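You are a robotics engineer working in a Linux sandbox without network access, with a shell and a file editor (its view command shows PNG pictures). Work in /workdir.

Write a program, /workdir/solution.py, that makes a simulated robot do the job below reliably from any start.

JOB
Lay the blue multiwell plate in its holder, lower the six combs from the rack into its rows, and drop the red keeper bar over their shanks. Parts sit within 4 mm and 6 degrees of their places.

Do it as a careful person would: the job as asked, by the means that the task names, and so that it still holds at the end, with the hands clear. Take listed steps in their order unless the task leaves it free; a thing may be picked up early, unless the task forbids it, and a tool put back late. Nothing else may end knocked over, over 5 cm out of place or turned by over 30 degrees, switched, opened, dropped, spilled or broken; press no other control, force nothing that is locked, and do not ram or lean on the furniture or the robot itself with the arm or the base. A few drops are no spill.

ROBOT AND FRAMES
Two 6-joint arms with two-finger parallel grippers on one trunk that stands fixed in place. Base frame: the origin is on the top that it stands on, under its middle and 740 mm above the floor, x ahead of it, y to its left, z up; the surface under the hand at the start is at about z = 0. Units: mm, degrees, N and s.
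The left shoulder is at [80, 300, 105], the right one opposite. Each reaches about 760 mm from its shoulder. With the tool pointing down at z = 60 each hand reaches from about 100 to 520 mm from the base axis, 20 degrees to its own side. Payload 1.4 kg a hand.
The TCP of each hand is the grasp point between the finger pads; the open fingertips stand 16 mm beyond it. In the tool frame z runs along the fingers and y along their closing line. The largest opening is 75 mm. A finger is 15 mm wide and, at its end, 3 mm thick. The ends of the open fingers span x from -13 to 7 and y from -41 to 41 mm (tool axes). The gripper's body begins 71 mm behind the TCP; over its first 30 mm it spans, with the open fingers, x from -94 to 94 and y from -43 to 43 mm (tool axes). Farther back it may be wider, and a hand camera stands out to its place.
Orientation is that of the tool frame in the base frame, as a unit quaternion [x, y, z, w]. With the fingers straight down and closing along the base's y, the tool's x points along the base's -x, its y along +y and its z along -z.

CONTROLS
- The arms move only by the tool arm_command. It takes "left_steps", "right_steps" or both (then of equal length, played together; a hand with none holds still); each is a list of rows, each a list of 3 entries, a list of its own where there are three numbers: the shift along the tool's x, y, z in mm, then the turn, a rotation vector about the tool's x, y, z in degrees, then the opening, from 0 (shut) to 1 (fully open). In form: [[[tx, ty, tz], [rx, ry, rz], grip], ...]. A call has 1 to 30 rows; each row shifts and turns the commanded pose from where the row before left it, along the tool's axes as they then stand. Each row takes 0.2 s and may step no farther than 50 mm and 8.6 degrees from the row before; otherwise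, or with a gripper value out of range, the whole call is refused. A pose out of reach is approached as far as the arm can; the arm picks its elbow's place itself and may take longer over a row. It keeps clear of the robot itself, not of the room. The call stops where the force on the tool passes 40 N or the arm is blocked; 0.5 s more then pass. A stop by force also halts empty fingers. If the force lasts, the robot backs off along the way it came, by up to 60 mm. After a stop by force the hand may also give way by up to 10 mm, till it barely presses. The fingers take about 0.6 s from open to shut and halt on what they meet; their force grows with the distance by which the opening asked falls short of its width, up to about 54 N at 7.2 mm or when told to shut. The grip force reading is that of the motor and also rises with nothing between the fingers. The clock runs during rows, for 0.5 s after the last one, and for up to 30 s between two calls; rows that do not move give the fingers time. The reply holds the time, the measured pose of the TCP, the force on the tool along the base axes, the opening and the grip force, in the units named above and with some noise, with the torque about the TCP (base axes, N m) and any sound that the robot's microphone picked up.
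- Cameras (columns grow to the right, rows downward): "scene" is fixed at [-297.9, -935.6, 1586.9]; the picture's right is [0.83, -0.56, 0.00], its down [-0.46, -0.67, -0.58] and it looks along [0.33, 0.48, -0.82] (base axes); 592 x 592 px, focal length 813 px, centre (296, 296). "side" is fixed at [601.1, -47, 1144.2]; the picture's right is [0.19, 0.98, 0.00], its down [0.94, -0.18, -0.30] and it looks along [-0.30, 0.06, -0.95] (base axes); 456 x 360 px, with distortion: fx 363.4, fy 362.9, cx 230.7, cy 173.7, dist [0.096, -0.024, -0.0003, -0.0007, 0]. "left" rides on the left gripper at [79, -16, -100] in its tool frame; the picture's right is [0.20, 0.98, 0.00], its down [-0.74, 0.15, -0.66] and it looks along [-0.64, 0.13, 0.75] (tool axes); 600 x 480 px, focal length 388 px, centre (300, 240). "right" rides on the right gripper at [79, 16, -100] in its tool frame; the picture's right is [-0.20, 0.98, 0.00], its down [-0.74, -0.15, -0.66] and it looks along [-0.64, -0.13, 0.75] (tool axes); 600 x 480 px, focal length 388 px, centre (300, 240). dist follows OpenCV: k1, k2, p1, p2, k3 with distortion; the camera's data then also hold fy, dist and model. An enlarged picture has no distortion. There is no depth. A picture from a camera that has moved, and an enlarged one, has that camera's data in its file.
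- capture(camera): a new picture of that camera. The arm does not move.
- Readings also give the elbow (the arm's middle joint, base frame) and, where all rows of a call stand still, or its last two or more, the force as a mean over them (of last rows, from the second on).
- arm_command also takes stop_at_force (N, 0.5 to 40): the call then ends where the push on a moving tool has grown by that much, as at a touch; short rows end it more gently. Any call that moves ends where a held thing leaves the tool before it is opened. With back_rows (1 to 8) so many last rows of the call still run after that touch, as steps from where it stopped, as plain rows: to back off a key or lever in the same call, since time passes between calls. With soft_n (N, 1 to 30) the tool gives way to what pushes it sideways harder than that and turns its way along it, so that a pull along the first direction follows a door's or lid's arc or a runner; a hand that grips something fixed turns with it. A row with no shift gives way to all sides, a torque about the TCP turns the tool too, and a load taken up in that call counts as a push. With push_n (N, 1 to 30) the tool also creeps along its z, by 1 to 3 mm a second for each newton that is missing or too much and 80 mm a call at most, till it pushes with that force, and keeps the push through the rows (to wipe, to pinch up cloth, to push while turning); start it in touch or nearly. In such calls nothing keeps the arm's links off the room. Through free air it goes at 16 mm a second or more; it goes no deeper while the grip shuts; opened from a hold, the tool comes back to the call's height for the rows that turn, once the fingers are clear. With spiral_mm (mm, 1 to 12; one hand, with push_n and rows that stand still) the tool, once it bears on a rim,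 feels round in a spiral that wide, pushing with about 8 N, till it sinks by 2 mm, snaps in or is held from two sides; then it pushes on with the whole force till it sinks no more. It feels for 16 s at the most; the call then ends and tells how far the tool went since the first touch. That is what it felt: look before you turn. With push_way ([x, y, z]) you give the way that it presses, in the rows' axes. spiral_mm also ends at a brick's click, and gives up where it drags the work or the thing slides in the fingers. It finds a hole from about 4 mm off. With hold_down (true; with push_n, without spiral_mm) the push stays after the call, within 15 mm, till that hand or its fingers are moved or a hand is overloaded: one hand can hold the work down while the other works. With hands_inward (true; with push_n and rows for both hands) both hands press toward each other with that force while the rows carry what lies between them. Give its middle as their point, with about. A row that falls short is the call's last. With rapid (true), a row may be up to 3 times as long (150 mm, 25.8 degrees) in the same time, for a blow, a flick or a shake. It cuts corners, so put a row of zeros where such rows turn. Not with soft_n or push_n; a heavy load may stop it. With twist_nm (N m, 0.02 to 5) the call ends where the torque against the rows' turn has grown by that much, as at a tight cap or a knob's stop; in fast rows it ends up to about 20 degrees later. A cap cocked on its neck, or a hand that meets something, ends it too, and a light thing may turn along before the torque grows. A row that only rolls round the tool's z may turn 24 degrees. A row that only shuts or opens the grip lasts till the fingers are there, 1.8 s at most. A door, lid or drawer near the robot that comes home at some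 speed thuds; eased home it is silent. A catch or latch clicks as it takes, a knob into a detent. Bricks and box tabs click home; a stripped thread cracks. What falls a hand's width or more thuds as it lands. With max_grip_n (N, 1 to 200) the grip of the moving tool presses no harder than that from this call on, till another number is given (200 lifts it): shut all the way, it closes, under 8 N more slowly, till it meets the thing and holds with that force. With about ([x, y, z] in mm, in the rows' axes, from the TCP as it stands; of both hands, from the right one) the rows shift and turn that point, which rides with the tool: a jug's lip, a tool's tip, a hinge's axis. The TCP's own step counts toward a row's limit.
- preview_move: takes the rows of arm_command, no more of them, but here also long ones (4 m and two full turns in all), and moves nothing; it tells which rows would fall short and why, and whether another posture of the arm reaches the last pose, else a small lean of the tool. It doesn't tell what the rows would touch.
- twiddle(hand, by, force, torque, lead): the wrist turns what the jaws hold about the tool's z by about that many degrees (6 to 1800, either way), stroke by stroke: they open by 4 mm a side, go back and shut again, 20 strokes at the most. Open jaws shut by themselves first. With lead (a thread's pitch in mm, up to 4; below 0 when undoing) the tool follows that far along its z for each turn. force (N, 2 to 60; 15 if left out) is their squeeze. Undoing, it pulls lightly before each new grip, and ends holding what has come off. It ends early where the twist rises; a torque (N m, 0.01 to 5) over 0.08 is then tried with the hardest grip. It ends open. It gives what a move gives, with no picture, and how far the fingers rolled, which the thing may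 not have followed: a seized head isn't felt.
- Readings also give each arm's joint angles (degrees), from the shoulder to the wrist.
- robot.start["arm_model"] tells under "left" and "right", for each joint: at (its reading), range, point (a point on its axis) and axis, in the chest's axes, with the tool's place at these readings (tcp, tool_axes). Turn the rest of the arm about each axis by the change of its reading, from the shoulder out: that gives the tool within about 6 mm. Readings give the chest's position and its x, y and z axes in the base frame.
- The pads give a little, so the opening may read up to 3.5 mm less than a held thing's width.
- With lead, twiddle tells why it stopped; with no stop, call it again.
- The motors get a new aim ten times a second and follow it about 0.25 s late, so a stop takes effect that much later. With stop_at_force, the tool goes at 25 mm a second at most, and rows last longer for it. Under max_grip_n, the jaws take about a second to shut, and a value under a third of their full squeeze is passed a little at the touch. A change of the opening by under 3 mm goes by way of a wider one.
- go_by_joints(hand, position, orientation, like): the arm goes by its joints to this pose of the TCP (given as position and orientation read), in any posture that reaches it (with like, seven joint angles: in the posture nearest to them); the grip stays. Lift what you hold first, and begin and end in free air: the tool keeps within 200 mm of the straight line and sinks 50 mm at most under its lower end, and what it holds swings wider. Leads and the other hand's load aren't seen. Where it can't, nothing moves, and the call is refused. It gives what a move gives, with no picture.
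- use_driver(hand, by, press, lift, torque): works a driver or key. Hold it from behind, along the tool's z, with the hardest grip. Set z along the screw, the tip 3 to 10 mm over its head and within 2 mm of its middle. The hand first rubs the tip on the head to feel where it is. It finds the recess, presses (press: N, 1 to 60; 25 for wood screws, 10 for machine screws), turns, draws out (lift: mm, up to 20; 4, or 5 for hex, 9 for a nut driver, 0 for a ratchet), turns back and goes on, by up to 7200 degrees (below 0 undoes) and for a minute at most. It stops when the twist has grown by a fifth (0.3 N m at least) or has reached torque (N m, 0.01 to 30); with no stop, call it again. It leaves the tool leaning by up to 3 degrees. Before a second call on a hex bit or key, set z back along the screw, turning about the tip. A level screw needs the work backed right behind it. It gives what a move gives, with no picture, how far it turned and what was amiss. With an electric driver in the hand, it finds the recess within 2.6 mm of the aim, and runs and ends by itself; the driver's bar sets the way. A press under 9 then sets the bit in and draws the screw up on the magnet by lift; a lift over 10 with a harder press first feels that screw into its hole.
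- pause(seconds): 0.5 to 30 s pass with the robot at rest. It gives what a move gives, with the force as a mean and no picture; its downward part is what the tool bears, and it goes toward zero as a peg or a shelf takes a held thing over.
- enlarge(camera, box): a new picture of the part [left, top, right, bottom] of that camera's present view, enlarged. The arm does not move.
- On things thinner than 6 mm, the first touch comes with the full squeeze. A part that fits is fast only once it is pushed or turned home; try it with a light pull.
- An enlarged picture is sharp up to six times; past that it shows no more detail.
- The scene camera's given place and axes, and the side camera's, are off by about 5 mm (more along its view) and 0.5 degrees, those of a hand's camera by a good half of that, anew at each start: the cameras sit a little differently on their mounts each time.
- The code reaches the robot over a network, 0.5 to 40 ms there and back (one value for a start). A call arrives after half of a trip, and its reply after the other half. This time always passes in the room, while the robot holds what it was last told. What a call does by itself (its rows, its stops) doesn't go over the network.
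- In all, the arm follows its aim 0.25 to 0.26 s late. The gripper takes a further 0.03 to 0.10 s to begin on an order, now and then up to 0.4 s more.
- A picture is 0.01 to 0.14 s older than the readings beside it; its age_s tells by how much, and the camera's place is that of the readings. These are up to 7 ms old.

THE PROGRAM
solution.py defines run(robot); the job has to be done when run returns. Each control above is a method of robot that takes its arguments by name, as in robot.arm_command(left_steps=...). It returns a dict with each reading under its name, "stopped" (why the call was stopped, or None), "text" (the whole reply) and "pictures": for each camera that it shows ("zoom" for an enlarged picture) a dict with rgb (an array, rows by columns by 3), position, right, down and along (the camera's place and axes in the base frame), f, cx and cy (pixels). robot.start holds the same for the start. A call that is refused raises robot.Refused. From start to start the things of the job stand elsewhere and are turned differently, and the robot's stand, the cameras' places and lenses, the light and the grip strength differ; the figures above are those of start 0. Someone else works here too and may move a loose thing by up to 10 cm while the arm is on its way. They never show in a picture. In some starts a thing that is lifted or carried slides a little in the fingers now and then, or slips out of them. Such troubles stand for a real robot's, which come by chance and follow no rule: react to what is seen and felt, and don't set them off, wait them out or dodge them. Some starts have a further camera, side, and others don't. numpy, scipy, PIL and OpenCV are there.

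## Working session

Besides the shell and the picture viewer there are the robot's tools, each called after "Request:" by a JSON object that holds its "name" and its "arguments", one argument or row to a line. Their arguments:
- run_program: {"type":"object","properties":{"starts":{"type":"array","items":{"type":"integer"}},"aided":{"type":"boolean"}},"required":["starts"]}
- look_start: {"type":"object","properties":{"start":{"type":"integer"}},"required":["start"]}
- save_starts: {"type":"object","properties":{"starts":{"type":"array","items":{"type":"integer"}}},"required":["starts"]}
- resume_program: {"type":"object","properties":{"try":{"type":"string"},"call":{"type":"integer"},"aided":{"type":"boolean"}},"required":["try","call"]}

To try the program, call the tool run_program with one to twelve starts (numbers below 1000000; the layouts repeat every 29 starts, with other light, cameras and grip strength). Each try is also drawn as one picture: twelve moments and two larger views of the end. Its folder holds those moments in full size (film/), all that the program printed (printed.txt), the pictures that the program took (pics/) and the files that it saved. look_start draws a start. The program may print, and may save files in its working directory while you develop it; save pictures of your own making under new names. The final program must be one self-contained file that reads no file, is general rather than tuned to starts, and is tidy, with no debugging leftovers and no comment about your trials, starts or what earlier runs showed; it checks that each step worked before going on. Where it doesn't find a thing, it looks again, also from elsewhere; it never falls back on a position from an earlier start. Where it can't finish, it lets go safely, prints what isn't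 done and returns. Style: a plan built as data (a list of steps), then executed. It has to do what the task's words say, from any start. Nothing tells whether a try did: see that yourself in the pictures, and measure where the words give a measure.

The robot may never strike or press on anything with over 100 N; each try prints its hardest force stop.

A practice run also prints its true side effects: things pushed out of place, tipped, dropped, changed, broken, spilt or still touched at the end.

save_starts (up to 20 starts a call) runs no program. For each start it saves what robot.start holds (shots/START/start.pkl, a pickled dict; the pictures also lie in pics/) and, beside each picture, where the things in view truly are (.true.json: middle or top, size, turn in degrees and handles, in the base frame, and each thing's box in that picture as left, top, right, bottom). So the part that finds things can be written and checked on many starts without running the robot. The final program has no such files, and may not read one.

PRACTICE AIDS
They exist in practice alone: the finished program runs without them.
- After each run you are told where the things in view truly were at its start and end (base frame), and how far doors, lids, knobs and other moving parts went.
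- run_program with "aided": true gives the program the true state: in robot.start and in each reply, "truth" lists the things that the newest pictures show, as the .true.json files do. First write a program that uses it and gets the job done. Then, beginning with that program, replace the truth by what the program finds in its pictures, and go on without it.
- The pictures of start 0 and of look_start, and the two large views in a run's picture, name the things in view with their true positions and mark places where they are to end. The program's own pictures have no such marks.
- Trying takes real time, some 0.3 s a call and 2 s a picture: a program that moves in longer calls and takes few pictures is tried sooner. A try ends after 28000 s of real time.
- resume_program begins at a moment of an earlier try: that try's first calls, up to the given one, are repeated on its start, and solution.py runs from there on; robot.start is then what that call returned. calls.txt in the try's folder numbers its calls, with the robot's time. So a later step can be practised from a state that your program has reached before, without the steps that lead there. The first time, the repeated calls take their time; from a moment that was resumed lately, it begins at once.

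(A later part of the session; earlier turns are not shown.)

```bash
cd /workdir && cat src/40_view.py
```

```text
# ---------------------------------------------------------------- pictures

class Body:
    """Something with a shape and an estimated pose; shifted by one of its `pitches`, it looks much the same."""

    def __init__(self, name, shape, T=None, pitches=()):
        self.name, self.shape, self.T, self.pitches = name, shape, T, pitches

    def at(self, T):
        return Body(self.name, self.shape, T, self.pitches)


class View:
    """A picture and its camera's pose. `screens` are corner sets of robot parts, `bodies` may hide one another."""

    def __init__(self, picture, T=None, screens=(), bodies=()):
        self.picture, self.T = picture, camera_pose(picture) if T is None else T
        self.f, self.centre = picture["f"], np.array([picture["cx"], picture["cy"]]) - 0.5
        self.rgb = np.asarray(picture["rgb"])
        self.size = np.array(self.rgb.shape[1::-1])
        self.bodies, self.unclear = list(bodies), None
        self.free = np.pad(np.ones(self.size[::-1] - 6, np.uint8), 3)
        for corners in screens:
            if self.depth(corners).min() > 10:
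                hull = cv2.convexHull(self.project(corners).round().astype(np.int32))
                cv2.fillConvexPoly(self.free, hull, 0)
                cv2.polylines(self.free, [hull], True, 0, 7)
        self.slopes = {}

    def depth(self, points):
        return (np.asarray(points, float) - self.T[:3, 3]) @ self.T[:3, 2]

    def project(self, points):
        q = (np.asarray(points, float) - self.T[:3, 3]) @ self.T[:3, :3]
        return q[..., :2] / np.maximum(q[..., 2:], 1.0) * self.f + self.centre

    def channel(self, look):
        r, g, b = self.rgb.astype(np.float32).transpose(2, 0, 1)
        grey = (r + g + b) / 3
        light, blue = np.log(grey + 20), 4 * (b - g) / (grey + 40)
        return {DARK: -light, BRIGHT: 2 * np.log(r + 20), ANY: 3 * light, BLUE: blue, WELL: blue,
                RED: np.clip(2 * (r - g) / (r + 20), -0.2, 0.8), CREAM: 5 * (g - b) / (grey + 40)}[look]

    def gradient(self, look, blur):
        """The size of a step in this look along the columns and along the rows."""
        if (look, blur) not in self.slopes:
            soft = cv2.GaussianBlur(self.channel(look), (0, 0), blur)
            self.slopes[look, blur] = np.dstack(np.gradient(soft)[::-1]) * np.float32(2.5 * np.hypot(blur, 0.8))
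        return self.slopes[look, blur]

    def dots(self, shape, T, others=()):
        """The shape's unhidden outline: points, tangents and inward sides in its own frame, and their looks."""
        eye = apply(inv(T), self.T[:3, 3])
        parts = [(*s.outline(eye), s.look) for s in shape if s.look not in (None, self.unclear)]
        p, d, inward = (np.vstack([part[k] for part in parts]) for k in range(3))
        look = np.concatenate([[part[3]] * len(part[0]) for part in parts]).astype(int)
        keep = np.flatnonzero(~hidden(p, eye, shape))
        for other in others:
            back = inv(other.T)
            keep = keep[~hidden(apply(back @ T, p[keep]), apply(back, self.T[:3, 3]), other.shape)]
        return p[keep], d[keep], inward[keep], look[keep]

    def normals(self, T, p, d, inward):
        """Pixels of the dots and their inward unit normals in the picture."""
        pixels, ahead, inside = self.project(apply(T, [p, p + 0.5 * d, p + 0.5 * inward]))
        n = (ahead - pixels)[:, ::-1] * (1, -1) / (norm(ahead - pixels, axis=1, keepdims=True) + 1e-9)
        return pixels, n * np.where(((inside - pixels) * n).sum(1) < 0, -1, 1)[:, None]

    def match(self, body, reach):
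        """For each visible dot of the body, the likeliest edge within `reach` pixels across it."""
        p, d, inward, look = self.dots(body.shape, body.T, [b for b in self.bodies if b.name != body.name])
        pixels, n = self.normals(body.T, p, d, inward)
        column, row = np.clip(pixels.round().astype(int), 0, self.size - 1).T
        seen = (self.free[row, column] > 0) & (self.depth(apply(body.T, p)) > 20)
        p, pixels, n, look = p[seen], pixels[seen], n[seen], look[seen]
        blur = 1.0 if reach < 7 else 2.0
        offsets = np.arange(-np.ceil(2 * reach / blur) - 1, np.ceil(2 * reach / blur) + 2) * blur / 2
        value = np.zeros((len(p), len(offsets)))
        for k in np.unique(look):
            normal = n[look == k, None]
            line = pixels[look == k, None] + offsets[:, None] * normal
            for aside in (-1.5, 0, 1.5):
                at = (line + aside * normal[..., ::-1] * (1, -1)).astype(np.float32)
                value[look == k] += edge_strength(cv2.remap(self.gradient(k, blur), at, None, 1), normal, k) / 3
        before, at, after = value[:, :-2], value[:, 1:-1], value[:, 2:]
        peak = np.where((at > before) & (at >= after), at, 0)
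        best = (peak * np.exp(-0.7 * (offsets[1:-1] / reach) ** 2)).argmax(1)
        before, at, after, peak = (a[np.arange(len(p)), best] for a in (before, at, after, peak))
        fine = np.clip(0.5 * (before - after) / np.minimum(before - 2 * at + after, -1e-6), -0.5, 0.5)
        return p, pixels + (offsets[1:-1][best] + fine * blur / 2)[:, None] * n, n, np.where(peak > 0.12, peak, 0)

    def edge_maps(self, looks, stride):
        """Per look and edge direction: how much more than the clutter round it such an edge shows in each cell."""
        cells = tuple(-(-self.size // stride))
        free = self.free[::stride, ::stride]
        maps = np.zeros((ANY + 1, DIRECTIONS, *cells[::-1]), np.float32)
        for k in looks:
            for i, angle in enumerate(np.arange(DIRECTIONS) * 2 * np.pi / DIRECTIONS):
                value = edge_strength(self.gradient(k, 1.0), np.float32([np.cos(angle), np.sin(angle)]), k) * self.free
                value = cv2.dilate(cv2.blur(value, (3, 3)), np.ones((stride + 1,) * 2))[::stride, ::stride]
                value = cv2.GaussianBlur(value, (0, 0), 0.6)
                maps[k, i] = (value - cv2.blur(value, (9, 9))) * free
        return maps


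DIRECTIONS = 16


def camera_pose(picture):
    T = pose(picture["position"])
    T[:3, :3] = Rotation.from_matrix(np.array([picture[k] for k in ("right", "down", "along")], float).T).as_matrix()
    return T


def edge_strength(gradient, n, look):
    """How well (0 to 1) the gradient fits an edge that has its look on the side of n."""
    across = gradient[..., 0] * n[..., 0] + gradient[..., 1] * n[..., 1]
    aslant = np.abs(gradient[..., 0] * n[..., 1] - gradient[..., 1] * n[..., 0])
    value = np.maximum((np.abs(across) if look in (CREAM, ANY) else across) - aslant, 0)
    return value / (value + 0.3)


# ---------------------------------------------------------------- fitting shapes to pictures

WIDE, COARSE, FINE = (18, 12, 12, 8, 5, 3, 2, 2), (12, 8, 5, 3, 2, 2), (5, 3, 2, 2)
APART = (12, 12, 12, 6, 6, 4)  # poses nearer than this count as one find


class Fit:
    """How many dots of a body's outline were in view, and how many of them lie on edges."""

    def __init__(self, seen, hits):
        self.seen, self.hits, self.share = seen, int(hits), hits / max(seen, 1)
        self.merit = self.hits * self.share


def pooled(fits):
    return Fit(sum(f.seen for f in fits), sum(f.hits for f in fits))


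def adjust(sights, slack, reaches=FINE, anchors={}):
    """Pull outlines onto edges for all (view, body) sights together, and tell how well each then fits.

    Only the views and bodies in `slack` move; it gives their spread about the anchor pose, as six deviations or as
    a covariance.
    """
    place = {item: slice(6 * i, 6 * i + 6) for i, item in enumerate(slack)}
    anchors = {item: anchors.get(item, item.T) for item in slack}
    stiffness = block_diag(*[inv(s if np.ndim(s) == 2 else np.diag(np.square(s))) for s in slack.values()])
    for reach in reaches:
        matches = [view.match(body, reach) for view, body in sights]
        for _ in range(4):
            H, fits = stiffness.copy(), []
            pull = stiffness @ np.concatenate([between(item.T, anchors[item]) for item in slack])
            for (view, body), (p, edge, n, strength) in zip(sights, matches):
                world = apply(body.T, p)
                q = (world - view.T[:3, 3]) @ view.T[:3, :3]
                slope = np.c_[n, -(n * q[:, :2]).sum(1) / q[:, 2]] * view.f / q[:, 2:] @ view.T[:3, :3].T
                J = np.zeros((len(p), len(H)))
                for item, sign in ((body, 1), (view, -1)):
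                    if item in place:
                        J[:, place[item]] = sign * np.c_[slope, np.radians(np.cross(world - item.T[:3, 3], slope))]
                miss = ((edge - view.project(world)) * n).sum(1)
                weight = strength / (1 + (miss / (0.4 * reach)) ** 2) ** 2
                H += J.T @ (J * weight[:, None])
                pull += J.T @ (weight * miss)
                fits.append(Fit(len(p), ((strength > 0.2) & (np.abs(miss) < 1.2)).sum()))
            step = np.linalg.solve(H, pull)
            for item in slack:
                item.T = moved(item.T, step[place[item]])
    return fits


def seek(view, body, span, effort=800):
    """Search the view for the body within `span` (six half widths) of its pose; gives the best pose and its fit.

    Poses are tried at random, each with every small shift in the picture; the best are varied and at last fitted.
    """
    others = [b for b in view.bodies if b.name != body.name]
    random, outlines = np.random.default_rng(0), {}

    def outline(T):
        key = tuple((between(body.T, T)[[0, 1, 5]] / (100, 100, 15)).round())
        if key not in outlines:
            dots = view.dots(body.shape, T, others)
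            outlines[key] = [a[::1 + len(a) // 300] for a in dots]
        return outlines[key]

    def within(T):
        return (np.abs(between(body.T, T)[:2]) < span[:2] + 10).all()

    def best_shift(T, windows, stride, reach):
        p, d, inward, look = outline(T)
        pixels, n = view.normals(T, p, d, inward)
        cell = (pixels / stride).round().astype(int) + reach
        seen = ((cell >= 0) & (cell < windows.shape[3:1:-1])).all(1)
        way = (np.arctan2(n[:, 1], n[:, 0]) * DIRECTIONS / (2 * np.pi)).round().astype(int) % DIRECTIONS
        scores = windows[look[seen], way[seen], cell[seen, 1], cell[seen, 0]].sum(0)
        row, column = np.unravel_index(scores.argmax(), scores.shape)
        middle = pixels[seen].mean(0) if seen.any() else view.centre
        a, b = (np.r_[px - view.centre, view.f] for px in (middle, middle + stride * np.array([column - reach, row - reach])))
        swing = pose(rotvec=np.degrees(np.cross(a, b) / (norm(a) * norm(b))))
        return scores.max(), view.T @ swing @ inv(view.T) @ T

    def fitted(T):
        trial = body.at(T)
        fit, = adjust([(view, trial)], {trial: (15, 15, 15, 3, 3, 3)}, COARSE)
        return facing(trial.T, yaw_of(body.T)), fit

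    span, leads = np.array(span, float), [body.T]
    looks = {s.look for s in body.shape} - {None}
    size = 110 * view.f / norm(body.T[:3, 3] - view.T[:3, 3])
    for stride, reach, spread, count, keep in (
            (int(np.clip(size / 25, 3, 8)), 10, span, effort, 12),
            (int(np.clip(size / 50, 2, 4)), 5, np.minimum(span, (20, 20, 10, 3, 3, 4)), 25, 4)):
        maps = np.pad(view.edge_maps(looks, stride), [(0, 0)] * 2 + [(2 * reach, 2 * reach)] * 2)
        windows = sliding_window_view(maps, (2 * reach + 1,) * 2, (2, 3))
        tried = [best_shift(moved(T, spread * random.uniform(-1, 1, 6) * (i > 0)), windows, stride, reach)
                 for T in leads for i in range(count)]
        leads = [body.T]
        for _, T in sorted(tried, key=lambda t: -t[0]):
            if len(leads) <= keep and within(T) and all(np.abs(between(T, U) / APART).max() > 1 for U in leads[1:]):
                leads.append(T)
    best, rivals = (body.T, Fit(0, 0)), [t for t in map(fitted, leads) if within(t[0])]
    while any(fit.merit > 1.03 * best[1].merit and fit.share > best[1].share for _, fit in rivals):
        best = max((t for t in rivals if t[1].share > best[1].share), key=lambda t: t[1].merit)
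        rivals = [fitted(best[0] @ pose(way * np.array(pitch))) for pitch in body.pitches for way in (-1, 1)]
    return best
```

```bash
cd /workdir && cat src/50_arm.py src/90_run.py
```

```text
# ---------------------------------------------------------------- arms

JOINTS = [0, 1, 3, 4, 5, 6]
GIVE = np.degrees(1 / np.array([80, 80, 80, 40, 10, 10]))  # of the motors, degrees per N m
FLEX = np.degrees(1 / np.array([200, 200, 200, 100, 50, 50]))  # behind the motors, unseen by the readings
READING_ERROR = np.array([1.0, 1.0, 1.5, 2.0, 2.0, 2.0, 5.0, 5.0])  # of the six joints, and of the foot's x and y
FULL_GAP = 75.0


class Trouble(Exception):
    """A step did not go as planned."""


class Arm:
    """One arm. Poses are true tool poses: the readings are corrected by what the hand's camera has shown."""

    def __init__(self, robot, side):
        self.robot, self.side = robot, side
        model, chest = robot.start["arm_model"][side], np.array(robot.start["chest position"], float)
        self.home, self.limits, self.points, self.axes = (
            np.array(model[key], float)[JOINTS] for key in ("at", "range", "point", "axis"))
        self.points += chest
        self.axes /= norm(self.axes, axis=1, keepdims=True)
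        self.home_tool = pose(model["tcp"] + chest)
        self.home_tool[:3, :3] = Rotation.from_matrix(np.transpose(model["tool_axes"])).as_matrix()
        self.error, self.trim, self.weight, self.opening = np.zeros(8), np.zeros(6), 0.0, FULL_GAP
        self.q, self.load = self.home, None
        self.note(robot.start)
        self.aim, self.command = self.q, self.chain(self.q)[0]
        self.mount = self.given_mount = inv(self.command) @ camera_pose(robot.start["pictures"][side])

    def note(self, reply):
        T = pose(reply[self.side + "_position"])
        T[:3, :3] = Rotation.from_quat(reply[self.side + "_orientation"]).as_matrix()
        self.q = self.solve(T, np.array(reply[self.side + "_joint angles"])[JOINTS])[0]
        self.gap = reply[self.side + "_finger_gap"]

    def chain(self, q):
        """The tool's pose at these joint angles, its change per degree of each, and the joints' places."""
        T, points, axes = np.eye(4), [], []
        for point, axis, angle in zip(self.points, self.axes, q - self.home):
            points.append(apply(T, point))
            axes.append(T[:3, :3] @ axis)
            T = T @ pose(point, axis * angle) @ pose(-point)
        T = T @ self.home_tool
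        return T, np.c_[np.radians(np.cross(axes, T[:3, 3] - points)), axes].T, np.array(points)

    def solve(self, T, q):
        """Joint angles near q for the pose, and the least room that they leave to a joint's limit."""
        scale = np.array([1, 1, 1, 3.5, 3.5, 3.5])
        for _ in range(40):
            at, J, _ = self.chain(q)
            miss, J = between(at, T) * scale, J * scale[:, None]
            if norm(miss) < 0.02:
                return q, min((q - self.limits[:, 0]).min(), (self.limits[:, 1] - q).min())
            step = np.linalg.solve(J.T @ J + 0.01 * np.eye(6), J.T @ miss)
            q = q + step * min(1, 20 / np.abs(step).max())
        return q, -90.0

    def torques(self, q):
        return -self.weight * np.degrees(self.chain(q)[1][2]) / 1000

    def true(self, q=None):
        q = self.q if q is None else q
        return shifted(self.chain(q + self.error[:6] + FLEX * self.torques(q))[0], *self.error[6:])

    def joints_for(self, T, near=None):
        """The joint readings at which the tool truly has this pose, and their room to the limits."""
        if near is None:
            x, y = T[:2, 3] - self.points[0, :2]
            near = np.array([-np.degrees(np.arctan2(y, x)), 0, 90, 60, 90, 0])
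        q, room = self.solve(shifted(T, *-self.error[6:]), near)
        q = q - self.error[:6] - FLEX * self.torques(q)
        return q, min(room, (q - self.limits[:, 0]).min(), (self.limits[:, 1] - q).min())

    def room(self, *poses):
        """The least room to a joint's limit at these poses, in degrees; below zero one is out of reach."""
        return min(self.joints_for(T)[1] for T in poses)

    def eased(self, T):
        """The pose, tipped away from the arm's foot as far as it takes to bring it within reach."""
        x, y = T[:2, 3] - self.points[0, :2]
        tip = np.array([0, 0, 0, y, -x, 0]) / np.hypot(x, y)
        return max((moved(T, angle * tip) for angle in range(0, 48, 3)), key=lambda U: min(self.room(U), 3))

    def error_slopes(self, point):
        """How a frame that rides with the tool at this point moves with each of the reading errors."""
        T, J, _ = self.chain(self.q + self.error[:6])
        J[:3] += np.cross(np.radians(J[3:].T), point - T[:3, 3]).T
        return np.c_[J, np.eye(6, 2)]

    def camera_slack(self):
        J = self.error_slopes((self.true() @ self.mount)[:3, 3]) * READING_ERROR
        return J @ J.T

    def learn(self, view):
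        """Take the fitted pose of the hand's camera as true, by the least change to the reading errors."""
        tool = view.T @ inv(self.mount)
        for _ in range(3):
            J = self.error_slopes(tool[:3, 3]) * READING_ERROR
            self.error += READING_ERROR * (np.linalg.pinv(J) @ between(self.true(), tool))

    def screens(self):
        """Corner sets that cover the hand and the arm."""
        T, joints = self.true(), self.chain(self.q + self.error[:6])[2]
        hand = [s.corners for s in finger_shape(self.gap)]
        hand += [box(-50, 0, -62, 62, -75, -56), box(-40, 25, -45, 45, -130, -80),
                 rod((30, 0, -115), self.mount[:3, 3], 20)]
        return [apply(T, c) for c in hand] + [rod(a, b, 45) for a, b in zip(joints, joints[1:])]

    def move(self, *stops, speed=30.0, opening=None, fine=False):
        """Go through the stops on straight lines, at `speed` mm a row; a fine move keeps the trim."""
        q, path = self.aim, []
        for a, b in zip((self.true(q),) + stops, stops):
            step = between(a, b)
            count = int(max(norm(step[:3]) / speed, norm(step[3:]) / min(7.0, speed / 4))) + 1
            for i in range(count):
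                q, room = self.joints_for(moved(a, step * (i + 1) / count), q)
                if room < -2:
                    raise Trouble(f"the {self.side} hand can't reach a pose on its way")
                path.append(q)
        self.follow(path, opening, fine)

    def swing(self, T, opening=None):
        """Go to the pose through free air, all joints turning evenly."""
        q, room = self.joints_for(T)
        if room < -2:
            raise Trouble(f"the {self.side} hand can't reach its pose")
        step = between(self.true(self.aim), T)
        count = int(max(norm(step[:3]) / 30, norm(step[3:]) / 7, np.abs(q - self.aim).max() / 6)) + 1
        self.follow(np.linspace(self.aim, q, count + 1)[1:], opening)

    def follow(self, path, opening=None, fine=False):
        self.opening = self.opening if opening is None else opening
        commands = []
        for q in path:
            self.trim = self.trim * (1.0 if fine else 0.7)
            commands.append(self.chain(q - GIVE * self.torques(q) + self.trim)[0])
        self.aim = q
        self.send(commands + commands[-1:])

    def send(self, commands, **options):
        rows = []
        for T in commands:
            step = between(self.command, T)
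            count = int(max(norm(step[:3]) / 49, norm(step[3:]) / 8.5)) + 1
            for _ in range(count):
                back = self.command[:3, :3].T / count
                rows.append([(back @ step[:3]).tolist(), (back @ step[3:]).tolist(), self.opening / FULL_GAP])
                self.command = moved(self.command, step / count)
        for first in range(0, len(rows), 30):
            reply = self.robot.arm_command(**{self.side + "_steps": rows[first:first + 30]}, **options)
            self.note(reply)
            if reply["stopped"] or "out of reach" in reply["text"]:
                self.aim, self.command, self.trim = self.q, self.chain(self.q)[0], np.zeros(6)
            if reply["stopped"]:
                raise Trouble(f"the {self.side} arm was stopped: {reply['stopped']}")

    def miss(self, points=((0, 0, 0),)):
        """How far these points of the tool frame lie from where they are aimed: sideways at most, and upward."""
        off = apply(self.true(), points) - apply(self.true(self.aim), points)
        return norm(off[:, :2], axis=1).max(), off[:, 2].mean()

    def settle(self, T, points=((0, 0, 0),), sideways=1.2, upward=2.0, speed=15.0, tries=6):
        """Go to the pose and trim the command until the points have come to rest close to their aim."""
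        for _ in range(tries):
            self.move(T, speed=speed, fine=True)
            aside, above = self.miss(points)
            if aside < sideways and abs(above) < upward:
                return
            self.trim = np.clip(self.trim + 0.7 * (self.aim - self.q), -2.5, 2.5)

    def yield_to_load(self):
        """Aim where the tool has come to rest, so that it doesn't spring aside when it lets go."""
        self.follow([self.q], fine=True)

    def grip(self, opening):
        self.opening = opening
        self.send([self.command] * 4)


PLAN = [("raise the hands", Job.clear_hands),
        ("find the holder", Job.survey),
        ("lay the plate in its holder", Job.lay_plate),
        *[(f"lower comb {i + 1} into its row", Job.lower_comb, i) for i in range(6)],
        ("drop the keeper bar over the shanks", Job.drop_bar),
        ("take the hands clear", Job.clear_hands)]
ATTEMPTS = 4


def attempt(job, step, arguments):
    """Run a step until it has worked; False if it never does, with the hands empty and clear."""
    troubles = Trouble, job.robot.Refused, ValueError, cv2.error
    for count in range(ATTEMPTS):
        job.retrying = count > 0
        try:
            step(job, *arguments)
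            return True
        except troubles as trouble:
            print(f"Trouble: {trouble}")
        try:
            job.recover(put_back=count % 2 == 1)
        except troubles as trouble:
            print(f"Trouble while backing off: {trouble}")
    return False


def run(robot):
    job = Job(robot)
    for index, (name, step, *arguments) in enumerate(PLAN):
        if not attempt(job, step, arguments):
            print("Not done: " + "; ".join(entry[0] for entry in PLAN[index:]))
            return
    print("Done: plate, six combs and keeper bar are in place.")
```

```bash
cd /workdir && head -c 29000 src/60_job.py
```

```text
# ---------------------------------------------------------------- the job

# How far a body may be from where it is thought to be: x, y, z and the turns about them, in its own axes.
ON_TABLE = (100, 100, 0.7, 0.2, 0.2, 30)
IN_RACK = (100, 100, 0.7, 3, 0.3, 30)
IN_HOLDER = (0.6, 0.6, 0.2, 0.1, 0.1, 0.3)
NEAR = (3, 3, 3, 1, 1, 1)
STILL = (1, 1, 1, 0.05, 0.05, 0.05)

SEAT_Z = -70.4  # of a comb's tips, above the plate's underside
SHOULDER_Z, SHANK_TOP_Z = 114.0, 146.0  # above a comb's tips
CARRY_Z = 110.0  # of the underside of what is carried over the holder
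FREE_Z = 215.0  # from here up an empty hand passes over everything


class Part(Body):
    """A body that gets handled: its weight, its width in the fingers, and the points that have to land well."""

    def __init__(self, name, shape, pitches, weight, width, play, probes):
        super().__init__(name, shape, pitches=pitches)
        self.weight, self.width, self.play, self.probes = weight, width, play, np.array(probes, float)
        self.held = None  # its pose in the tool frame
        self.trail = []  # its poses since it was last gripped, each with the arm's reading errors there

    def off(self, goal):
        """How far its probes are from where they would be at the goal: sideways, and up or down."""
        off = apply(self.T, self.probes) - apply(goal, self.probes)
        return norm(off[:, :2], axis=1).max(), np.abs(off[:, 2]).max()


def own_axes(slack, T):
    """The covariance for deviations that are given along a body's own axes."""
    R = block_diag(T[:3, :3], T[:3, :3]) * slack
    return R @ R.T


def grip_slack(tool, T):
    """The covariance of a pose between the fingers: it is loose along the pads and about its own z."""
    axes = np.array([1.2 * tool[:3, 1], 3 * T[:3, 2], 0.8 * np.cross(tool[:3, 1], T[:3, 2])])
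    J = np.vstack([np.c_[(tool[:3, :3] * (3, 0.7, 3)).T, np.zeros((3, 3))],
                   np.c_[np.radians(np.cross(axes, T[:3, 3] - tool[:3, 3])), axes]])
    return J.T @ J


def found(fit, share=0.5):
    return fit.share > share and fit.hits > 40


def flat(T):
    return np.array([T[0, 3], T[1, 3], yaw_of(T)])


def length_of(spots):
    """Points along combs that stand at these spots (x, y, yaw)."""
    yaw = np.radians(spots[..., None, 2:])
    return spots[..., None, :2] + np.linspace(-99, 99, 13)[:, None] * np.concatenate([np.cos(yaw), np.sin(yaw)], -1)


class Job:
    def __init__(self, robot):
        self.robot = robot
        self.left, self.right = Arm(robot, "left"), Arm(robot, "right")
        self.scene, self.scene_fix = robot.start["pictures"]["scene"], np.eye(4)
        self.holder, self.rack = Body("holder", holder_shape()), Body("rack", rack_shape())
        self.plate = Part("plate", plate_shape(), [(WELL_PITCH, 0, 0), (0, ROW_PITCH, 0)],
                          weight=2.5, width=19.5, play=5, probes=box(-115, 115, -101, 101, 0, 0)[::2])
        self.bar = Part("keeper bar", bar_shape(), [(ROW_PITCH, 0, 0)],
                        weight=1.2, width=32, play=20, probes=[(-76, 0, 0), (76, 0, 0)])
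        self.combs = [Part(f"comb {i + 1}", comb_shape(), [(WELL_PITCH, 0, 0)],
                           weight=3.8, width=16, play=7, probes=[(-85, 0, 0), (85, 0, 0)]) for i in range(6)]
        self.placed, self.retrying = [], False

    # ------------------------------------------------------------ looking

    def bodies(self):
        return [b for b in [self.holder, self.plate, self.rack, self.bar] + self.combs if b.T is not None]

    def screens(self):
        return self.left.screens() + self.right.screens()

    def hand_view(self, arm):
        picture = self.robot.capture(camera=arm.side)["pictures"][arm.side]
        arm.q = arm.solve(camera_pose(picture) @ inv(arm.given_mount), arm.q)[0]
        return View(picture, arm.true() @ arm.mount, self.screens(), self.bodies())

    def scene_view(self, centre, radius):
        """The scene camera's view, enlarged round a point."""
        whole = View(self.scene, self.scene_fix @ camera_pose(self.scene))
        half = min(radius * whole.f / whole.depth(centre), whole.size.min() / 2)
        middle = np.clip(whole.project(centre), half, whole.size - half)
        frame = np.r_[middle - half, middle + half].round().astype(int).tolist()
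        picture = self.robot.enlarge(camera="scene", box=frame)["pictures"]["zoom"]
        return View(picture, self.scene_fix @ camera_pose(picture), self.screens(), self.bodies())

    def calibrate(self, arm, view):
        """Find where the hand's camera sits, from the fingers in its picture."""
        own, fingers, tried = View(view.picture), Body("fingers", finger_shape(arm.gap), np.eye(4)), []
        for shift in np.mgrid[-5:6:5, -5:6:5, -5:6:5].reshape(3, -1).T:
            own.T = arm.given_mount @ pose(shift)
            fit, = adjust([(own, fingers)], {own: (2.5, 2.5, 2.5, 0.25, 0.25, 0.25)}, WIDE, {own: arm.given_mount})
            tried.append((fit.share, own.T))
        share, mount = max(tried, key=lambda t: t[0])
        if share > 0.6:
            arm.mount = mount
            view.T = arm.true() @ arm.mount
        return share > 0.6

    def tie(self, arm, view, body, T, slack):
        """The body shows at T in the hand's view: share the difference between its pose and the reading errors."""
        anchors = {view: view.T, body: body.T}
        view.T = body.T @ inv(T) @ view.T
        fit, = adjust([(view, body)], {view: arm.camera_slack(), body: own_axes(slack, body.T)}, FINE, anchors)
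        return fit

    def register(self, arm, view, body, slack, span, share=0.55):
        """Find the body in the hand's view, and set both its pose and the arm's reading errors right."""
        before, (T, fit) = body.T, seek(view, body, span)
        if found(fit, share) and found(self.tie(arm, view, body, T, slack), share):
            arm.learn(view)
            return True
        body.T = before
        return False

    def find(self, arm, body, guess, span, closely=False):
        """Find a body that stands within span of the guess: from afar by the scene camera, else by the hand's."""
        centre, foot = guess[:3, 3], arm.points[0]
        bearing = np.degrees(np.arctan2(*(centre - foot)[1::-1]))
        radius = max(norm((centre - foot)[:2]) - 220, 120)
        for turn in (0, -25, 25) if closely else (None, 0, -25, 25):
            if turn is not None:
                over = level(*foot[:2], 0, bearing + turn) @ tool_pose((radius, 0, FREE_Z), 0, 30)
                arm.swing(arm.eased(over), FULL_GAP)
            for camera in ("scene",) if turn is None else ("hand", "scene"):
                view = self.hand_view(arm) if camera == "hand" else self.scene_view(centre, span[0] + 140)
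                T, fit = seek(view, body.at(guess), span, 3000 if camera == "hand" else 1000)
                if not found(fit):
                    continue
                eye = view.T[:3, 3]
                body.T = level(*eye + (T[:3, 3] - eye) * (centre[2] - eye[2]) / (T[2, 3] - eye[2]), yaw_of(T))
                if camera == "hand" and found(self.tie(arm, view, body, T, ON_TABLE)):
                    arm.learn(view)
                return
        raise Trouble(f"the {body.name} is nowhere to be seen")

    def racked(self):
        """The combs that are still to go, with their poses in the rack."""
        return {comb: pose((0, RACK_PITCH * j, RACK_FLOOR_Z)) for comb, j in zip(self.combs, SIX)
                if comb not in self.placed and comb.held is None}

    def set_rack(self, T):
        self.rack.T = T
        for comb, slot in self.racked().items():
            comb.T = None if T is None else T @ slot

    def find_rack(self):
        before = self.rack.T
        tops = [s for comb, slot in self.racked().items() for s in placed(comb.shape[:4], slot)]
        loaded = Body("rack", self.rack.shape + tops, before, [(0, RACK_PITCH, 0)])
        self.set_rack(None)
        try:
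            self.find(self.left, loaded, level(345, 270, 0) if before is None else before, (140, 140, 0, 0, 0, 40), True)
        finally:
            self.set_rack(loaded.T)

    def lookout(self, arm):
        """From here the hand's camera sees the holder and what hangs over it."""
        side = 1 if arm is self.left else -1
        holder = level(290, -45, RAIL_Z) if self.holder.T is None else self.holder.T
        poses = [holder @ tool_pose((x, 160 * side, z), -47 * side, lean)
                 for lean in (30, 35, 40) for x in (-140, -125, -110) for z in (150, 140, 130)]
        return max(poses, key=lambda T: min(arm.room(T), 2))

    def watch(self, arm):
        """The views from the lookout and of the scene camera, both tied to the holder."""
        view = self.hand_view(arm)
        view.unclear = WELL
        fit, = adjust([(view, self.holder)], {view: arm.camera_slack()}, COARSE)
        if fit.share < 0.6:
            view.T = arm.true() @ arm.mount
            if not self.register(arm, view, self.holder, (0.01,) * 6, (50, 50, 40, 8, 8, 8), 0.45):
                raise Trouble("the holder isn't to be seen from the lookout")
        arm.learn(view)
        return view, self.scene_view(apply(self.holder.T, (0, 0, 30)), 180)

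    def check_hold(self, arm, part):
        """See how the part sits in the fingers now: it may have slid down and twisted."""
        view, tool, tried = self.hand_view(arm), arm.true(), []
        for drop, twist in product((0, 5, 10, 15), (0, -6, 6)):
            trial = part.at(tool @ part.held @ level(0, 0, -drop, twist))
            fit, = adjust([(view, trial)], {trial: grip_slack(tool, trial.T)}, WIDE)
            tried.append((fit.share - 0.03 * bool(tried), trial.T))
            if fit.share > 0.78:
                break
        share, T = max(tried, key=lambda t: t[0])
        if share > 0.5:
            part.held = inv(tool) @ T
        part.T = tool @ part.held
        return view

    def measure(self, arm, watcher, part):
        """Fit the held part, and the hand that holds it, to the holder: in the pictures of three cameras."""
        own, (seen, scene) = self.check_hold(arm, part), self.watch(watcher)
        for span, effort in (((15, 15, 12, 4, 4, 4), 200), ((30, 30, 20, 10, 10, 10), 2000)):
            sought, fit = seek(seen, part, span, effort)
            if found(fit, 0.6):
                break
        if not found(fit):
            raise Trouble(f"the {part.name} isn't to be seen over the holder")
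        marks, tried = [self.holder] + self.placed, []
        sights = [(view, part) for view in (seen, scene, own)] + [(own, b) for b in marks]
        ray = sought[:3, 3] - seen.T[:3, 3]
        for part.T in [part.T] + [shifted(sought, *ray / norm(ray) * depth) for depth in (0, -8, 8)]:
            own.T = part.T @ inv(part.held) @ arm.mount
            fit = pooled(adjust(sights, {part: NEAR, own: NEAR}, COARSE))
            tried.append((fit.merit, part.T, own.T))
        _, part.T, own.T = max(tried, key=lambda t: t[0])
        slack = {seen: NEAR, scene: STILL, own: NEAR, part: NEAR, **{b: IN_HOLDER for b in self.placed}}
        adjust([(view, b) for view in (seen, scene, own) for b in marks + [part]], slack)
        arm.learn(own)
        part.held = inv(arm.true()) @ part.T

    def sits(self, watcher, part, goal):
        """Whether the part is seen to sit at its goal."""
        before, part.T = part.T, goal
        views = self.watch(watcher)
        fits = adjust([(view, part) for view in views], {part: NEAR}, COARSE)
        if found(fits[0]) and max(part.off(goal)) < 4:
            return True
        part.T = before
        return False

    # ------------------------------------------------------------ handling

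    def approach(self, arm, part, grasp, slack, opening, distance):
        """Come down on the part, looking at it from afar and from close by; gives the last view."""
        arm.move(arm.eased(part.T @ grasp @ pose((0, 0, -distance))), opening=opening)
        for span in ((18, 18, 12, 4, 4, 6), (5, 5, 5, 2, 2, 2)):
            view = self.hand_view(arm)
            if not self.register(arm, view, part, slack, span):
                raise Trouble(f"the {part.name} isn't where it was")
            arm.settle(shifted(part.T @ grasp @ pose((0, 0, -12)), z=12), [(0, 0, 14)], 1.2, 3)
        return view

    def take(self, arm, part, grasp):
        arm.settle(part.T @ grasp, [(0, 0, 14)], 1.5, 1.5, speed=8, tries=3)
        arm.grip(0)
        if abs(arm.gap - part.width + 1) > 3:
            raise Trouble(f"the fingers missed the {part.name}")
        part.held, part.trail = inv(arm.true()) @ part.T, [(part.T, arm.error.copy())]
        arm.load = part

    def carry(self, arm, part, *stops, speed=25.0):
        arm.weight = part.weight
        part.trail += [(T, arm.error.copy()) for T in stops]
        arm.move(*[T @ inv(part.held) for T in stops], speed=speed)
        part.T = arm.true() @ part.held
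        if arm.gap < part.width - 5:
            raise Trouble(f"the {part.name} has slipped out of the fingers")

    def hold_at(self, arm, part, T, sideways, upward, **options):
        arm.settle(T @ inv(part.held), apply(part.held, part.probes), sideways, upward, **options)
        part.T = arm.true() @ part.held

    def line_up(self, arm, watcher, part, goal, height):
        """Bring the held part right over its goal, as the cameras see it."""
        self.measure(arm, watcher, part)
        for tolerance in (1.6, 1.8, 2.2, 3.0):
            self.hold_at(arm, part, shifted(goal(), z=height), 1.2, 2.5)
            self.measure(arm, watcher, part)
            aside, above = part.off(shifted(goal(), z=height))
            if aside < tolerance and above < 5:
                return
        raise Trouble(f"the {part.name} won't line up with its place")

    def lower(self, arm, part, goal, heights):
        """Lower the part by stages; False if it comes to stand on something."""
        for height in heights:
            self.hold_at(arm, part, shifted(goal, z=height), 9, 9, speed=8, tries=1)
            if arm.miss(apply(part.held, part.probes))[1] > 7:
                return False
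        arm.weight = 0.0
        self.hold_at(arm, part, shifted(goal, z=-1), 9, 9, speed=4, tries=1)
        return True

    def put(self, arm, watcher, part, goal, heights):
        """Line the part up at the first height and lower it through the others; let go once it sits."""
        for _ in range(3):
            self.line_up(arm, watcher, part, goal, heights[0])
            if self.lower(arm, part, goal(), heights[1:]) and self.sits(watcher, part, goal()):
                break
            self.carry(arm, part, shifted(goal(), z=heights[0] + 5), speed=10)
        else:
            raise Trouble(f"the {part.name} won't go down into its place")
        self.let_go(arm, part)
        if not self.sits(watcher, part, goal()):
            raise Trouble(f"the {part.name} doesn't sit in its place")
        self.placed.append(part)

    def let_go(self, arm, part):
        arm.weight, arm.load, part.held = 0.0, None, None
        arm.yield_to_load()
        arm.grip(part.width + part.play)
        arm.move(shifted(arm.true(arm.aim), z=40), speed=10, fine=True)

    def put_back(self, arm, part):
        """Take the part back the way it came, and leave it where it was taken."""
        home, arm.weight = part.trail[0][0], part.weight
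        for T, arm.error in part.trail[:0:-1]:
            arm.move(T @ inv(part.held), speed=15)
        arm.error = part.trail[0][1]
        height = min(45, part.trail[1][0][2, 3] - home[2, 3])
        for x, y in ((0, 0), (0, 4), (0, -4), (4, 0), (-4, 0)):
            self.hold_at(arm, part, home @ pose((x, y, height)), 1.2, 2.5, tries=3)
            if self.lower(arm, part, home @ pose((x, y, 0)), (height / 2, 0)):
                break
        self.let_go(arm, part)

    def rise(self, arm):
        """Lift the empty hand into free air, leaning it out as far as its reach demands."""
        T = arm.true()
        if T[2, 3] < FREE_Z - 15:
            arm.move(*[arm.eased(shifted(T, z=z)) for z in np.arange(FREE_Z + 10 - T[2, 3], 0, -25)[::-1]], speed=15)
            if arm.miss()[1] < -20:
                arm.move(T, speed=10)
                raise Trouble(f"the {arm.side} hand is caught on something")

    def withdraw(self, arm):
        self.rise(arm)
        arm.swing(self.lookout(arm), FULL_GAP)

    def route(self, comb, end, grasp, margin):
        """Stops that take a comb round the other combs and the arms to the end pose. None if there is no way."""
        things = [length_of(flat(c.T)) for c in self.combs if c is not comb]
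        things += [c[:, :2] for c in self.right.screens()[:4]]
        things.append(np.array(circle(*self.left.points[0], 70))[:, :2])
        obstacles = cKDTree(np.vstack(things))

        def clearance(spots):
            return obstacles.query(length_of(spots), distance_upper_bound=60)[0].min(-1).clip(0, 60)

        def lifted(spot):
            return level(*spot[:2], CARRY_Z, spot[2])

        ends = np.array([flat(comb.T), flat(end)])
        low = min(ends[0, 0], self.holder.T[0, 3] - 140), ends[1, 1] + 1, -135
        spots = ends[1] + np.mgrid[-300:300:25, 0:700:25, -48:150:12].reshape(3, -1).T
        spots = spots[((spots > low) & (spots < np.maximum(ends.max(0) + 15, (340, 0, 0)))).all(1)]
        spots = np.vstack([ends, spots[clearance(spots) > 38]])
        room = np.array([90, 90] + [self.left.room(lifted(s) @ grasp) for s in spots[2:]])
        spots, room = spots[room > margin], room[room > margin]
        length = norm((spots[:, None] - spots) * (1, 1, 2), axis=2)
        a, b = np.nonzero(length < 63)
        gap = clearance(spots[a] + (spots[b] - spots[a]) * np.linspace(0.25, 1, 4)[:, None, None]).min(0)
        cost = np.zeros_like(length)
        cost[a, b] = (length[a, b] + 15) * (1 + ((60 - gap) / 15) ** 2 + np.maximum(6 - room[b], 0)) * (gap > 32)
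        before, stops = dijkstra(cost, indices=0, return_predecessors=True)[1], [1]
        while before[stops[0]] > 0:
            stops.insert(0, before[stops[0]])
        return [lifted(s) for s in spots[stops]] if before[1] >= 0 else None

    def recover(self, put_back):
        """After a trouble: empty hands go to their lookouts; a held part stays in the hand or is put back."""
        for arm in (self.left, self.right):
            part = arm.load
            if part and arm.gap < part.width - 5:
                part.T, part.held, arm.load, arm.weight = arm.true() @ part.held, None, None, 0.0
            elif part and put_back:
                self.put_back(arm, part)
            if arm.load is None:
                if arm.opening == 0:
                    arm.grip(max(arm.gap + 5, 20))
                self.withdraw(arm)

    # ------------------------------------------------------------ steps

    def clear_hands(self):
        for arm in (self.left, self.right):
            if arm.gap < arm.opening - 1:  # open fingers that are wedged between two things would lift them
                arm.grip(arm.gap - 6)
            self.withdraw(arm)

    def survey(self):
        """Find the holder, and set the cameras and the arms right by it."""
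        self.find(self.left, self.holder, level(290, -45, RAIL_Z), (80, 80, 0, 0, 0, 10))
        for arm, slack in ((self.left, 9), (self.right, 6)):
            for roll in (0, 15, -15):
                arm.swing(arm.eased(self.lookout(arm) @ level(0, 0, 0, roll)))
                view = self.hand_view(arm)
                if self.calibrate(arm, view):
                    break
            else:
                raise Trouble(f"the {arm.side} hand's camera doesn't show the fingers")
            if not self.register(arm, view, self.holder, (slack, slack, 0.3, 0.05, 0.05, 0.5), (80, 80, 60, 10, 10, 10)):
                raise Trouble(f"the {arm.side} hand's camera doesn't show the holder")
        view = self.scene_view(self.holder.T[:3, 3], 200)
        T, fit = seek(view, self.holder, (40, 40, 0, 0, 0, 3))
        if found(fit):
            anchors = {view: view.T}
            view.T = self.holder.T @ inv(T) @ view.T
            adjust([(view, self.holder)], {view: (6, 6, 6, 0.6, 0.6, 0.6)}, FINE, anchors)
            self.scene_fix = view.T @ inv(camera_pose(view.picture))

    def lay_plate(self):
        arm, watcher, plate = self.right, self.left, self.plate
        goal = self.holder.T @ level(0, 0, 0, -90)
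        watcher.swing(self.lookout(watcher))
        if self.retrying and plate.held is None and self.sits(watcher, plate, goal):
            self.placed.append(plate)
        if plate not in self.placed:
            if plate.held is None:
                self.fetch_plate(goal)
            self.check_hold(arm, plate)
            self.carry(arm, plate, levelled(plate.T, CARRY_Z), levelled(goal, CARRY_Z))
            self.put(arm, watcher, plate, lambda: goal, (18, 0))
        plate.T = levelled(plate.T, RAIL_Z)
        self.withdraw(arm)

    def fetch_plate(self, goal):
        arm, plate = self.right, self.plate
        self.find(arm, plate, level(330, -330, REST_Z, -90), (170, 170, 0, 0, 0, 55), self.retrying)
        over = [levelled(T, CARRY_Z) for T in (plate.T, goal)]
        grasps = [tool_pose((0, ROW_PITCH / 2 - 3.5, 22.4), 90, lean) for lean in (12, 16, 20, 24)]
        grasp = max(grasps, key=lambda G: min(arm.room(*[T @ G for T in over + [plate.T, goal]]), 4))
        arm.swing(arm.eased(shifted(plate.T @ grasp, z=100)))
        self.approach(arm, plate, grasp, ON_TABLE, plate.width + plate.play, 75)
        self.take(arm, plate, grasp)
        under_rail = apply(inv(self.holder.T) @ plate.T, plate.probes)[:, 1].max() + 150
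        stops = [shifted(plate.T, z=8), shifted(plate.T, y=-under_rail, z=8)] if under_rail > 0 else [plate.T]
        self.carry(arm, plate, *stops, levelled(stops[-1], CARRY_Z), speed=15)

    def lower_comb(self, index):
        arm, watcher, comb = self.left, self.right, self.combs[index]

        def goal():
            return self.plate.T @ pose((0, -ROW_PITCH * SIX[index], SEAT_Z))

        end = levelled(goal() @ pose((0, -25, 0)), CARRY_Z)
        if self.retrying and comb.held is None and self.sits(watcher, comb, goal()):
            self.placed.append(comb)
            return
        if comb.held is None:
            self.fetch_comb(comb, end, goal())
        self.check_hold(arm, comb)
        if comb.off(goal())[0] > 40:
            stops = self.route(comb, end, inv(comb.held), 0)
            if not stops:
                raise Trouble(f"there is no way for {comb.name}")
            self.carry(arm, comb, *stops)
        self.put(arm, watcher, comb, goal, (97, 68, 35, 0))
        self.rise(arm)

    def fetch_comb(self, comb, end, goal):
        arm = self.left
        if self.retrying or self.rack.T is None:
            self.find_rack()
        options = sorted(((turn, lean) for turn in (0, 5, 10, 20, 30) for lean in (30, 35, 40, 45)),
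                         key=lambda o: abs(o[0] - 20) + 2 * abs(o[1] - 35) + 2 * max(0, -o[0] - yaw_of(comb.T)))
        grasps = [level(0, 0, 133, turn) @ tool_pose((-2.5, 0, 0), 0, lean) for turn, lean in options]
        poses = comb.T, levelled(comb.T, CARRY_Z), end, levelled(goal, CARRY_Z), goal
        grasps.sort(key=lambda G: -min(arm.room(*[T @ G for T in poses]), 8))
        grasp = next((G for G in grasps[:8] if self.route(comb, end, G, 6)), grasps[0])
        slot = self.racked()[comb]
        arm.move(arm.eased(shifted(comb.T @ grasp @ pose((0, 0, -40)), z=50)), opening=40)
        view = self.approach(arm, comb, grasp, IN_RACK, 40, 72)
        before = Body("stray comb", comb.shape, comb.T @ pose((0, -RACK_PITCH, 0)))
        if adjust([(view, before)], {before: NEAR}, COARSE)[0].share > 0.55:
            raise Trouble("the rack has been moved")
        self.take(arm, comb, grasp)
        self.set_rack(levelled(comb.T, RACK_FLOOR_Z) @ inv(slot))
        self.carry(arm, comb, comb.T @ pose((0, 0, 45)), levelled(comb.T, CARRY_Z), speed=12)

    def drop_bar(self):
        arm, watcher, bar = self.right, self.left, self.bar

        def goal():
            shanks = np.array([apply(comb.T, (0, 0, SHANK_TOP_Z - 8)) for comb in self.combs])
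            x, y, _ = -SIX @ shanks
            return level(*shanks.mean(0)[:2], self.plate.T[2, 3] + SEAT_Z + SHOULDER_Z, np.degrees(np.arctan2(y, x)))

        self.withdraw(watcher)
        stops = [goal() @ pose((60, -170, 52)), goal() @ pose((0, 0, 52))]
        if self.retrying and bar.held is None and self.sits(watcher, bar, goal()):
            self.placed.append(bar)
            return
        if bar.held is None:
            self.fetch_bar(stops)
        self.check_hold(arm, bar)
        if bar.off(goal())[0] > 40:
            arm.swing(stops[0] @ inv(bar.held))
            self.carry(arm, bar, *stops)
        self.put(arm, watcher, bar, goal, (40, 15, 0))

    def fetch_bar(self, stops):
        arm, bar = self.right, self.bar
        guess = level(350, -470, 0, -20) if bar.T is None else levelled(bar.T, 0)
        self.find(arm, bar, guess, (190, 190, 0, 0, 0, 90), self.retrying)
        ways = bar.T, bar.T @ level(0, 0, 0, 180)
        options = [(T, tool_pose((-5, 0, 18), 0, lean)) for lean in (28, 32, 36) for T in ways]
        bar.T, grasp = max(options, key=lambda o: min(12, arm.room(*[T @ o[1] for T in (
            o[0], shifted(o[0], z=40), *stops)])))
        arm.swing(arm.eased(shifted(bar.T @ grasp, z=140)))
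        self.approach(arm, bar, grasp, ON_TABLE, bar.width + bar.play, 90)
        self.take(arm, bar, grasp)
        self.carry(arm, bar, shifted(bar.T, z=40), arm.eased(shifted(bar.T @ grasp, z=110)) @ inv(grasp), speed=15)
```

```bash
cd /workdir && tail -c +29001 src/60_job.py
```

```text
(no output)
```

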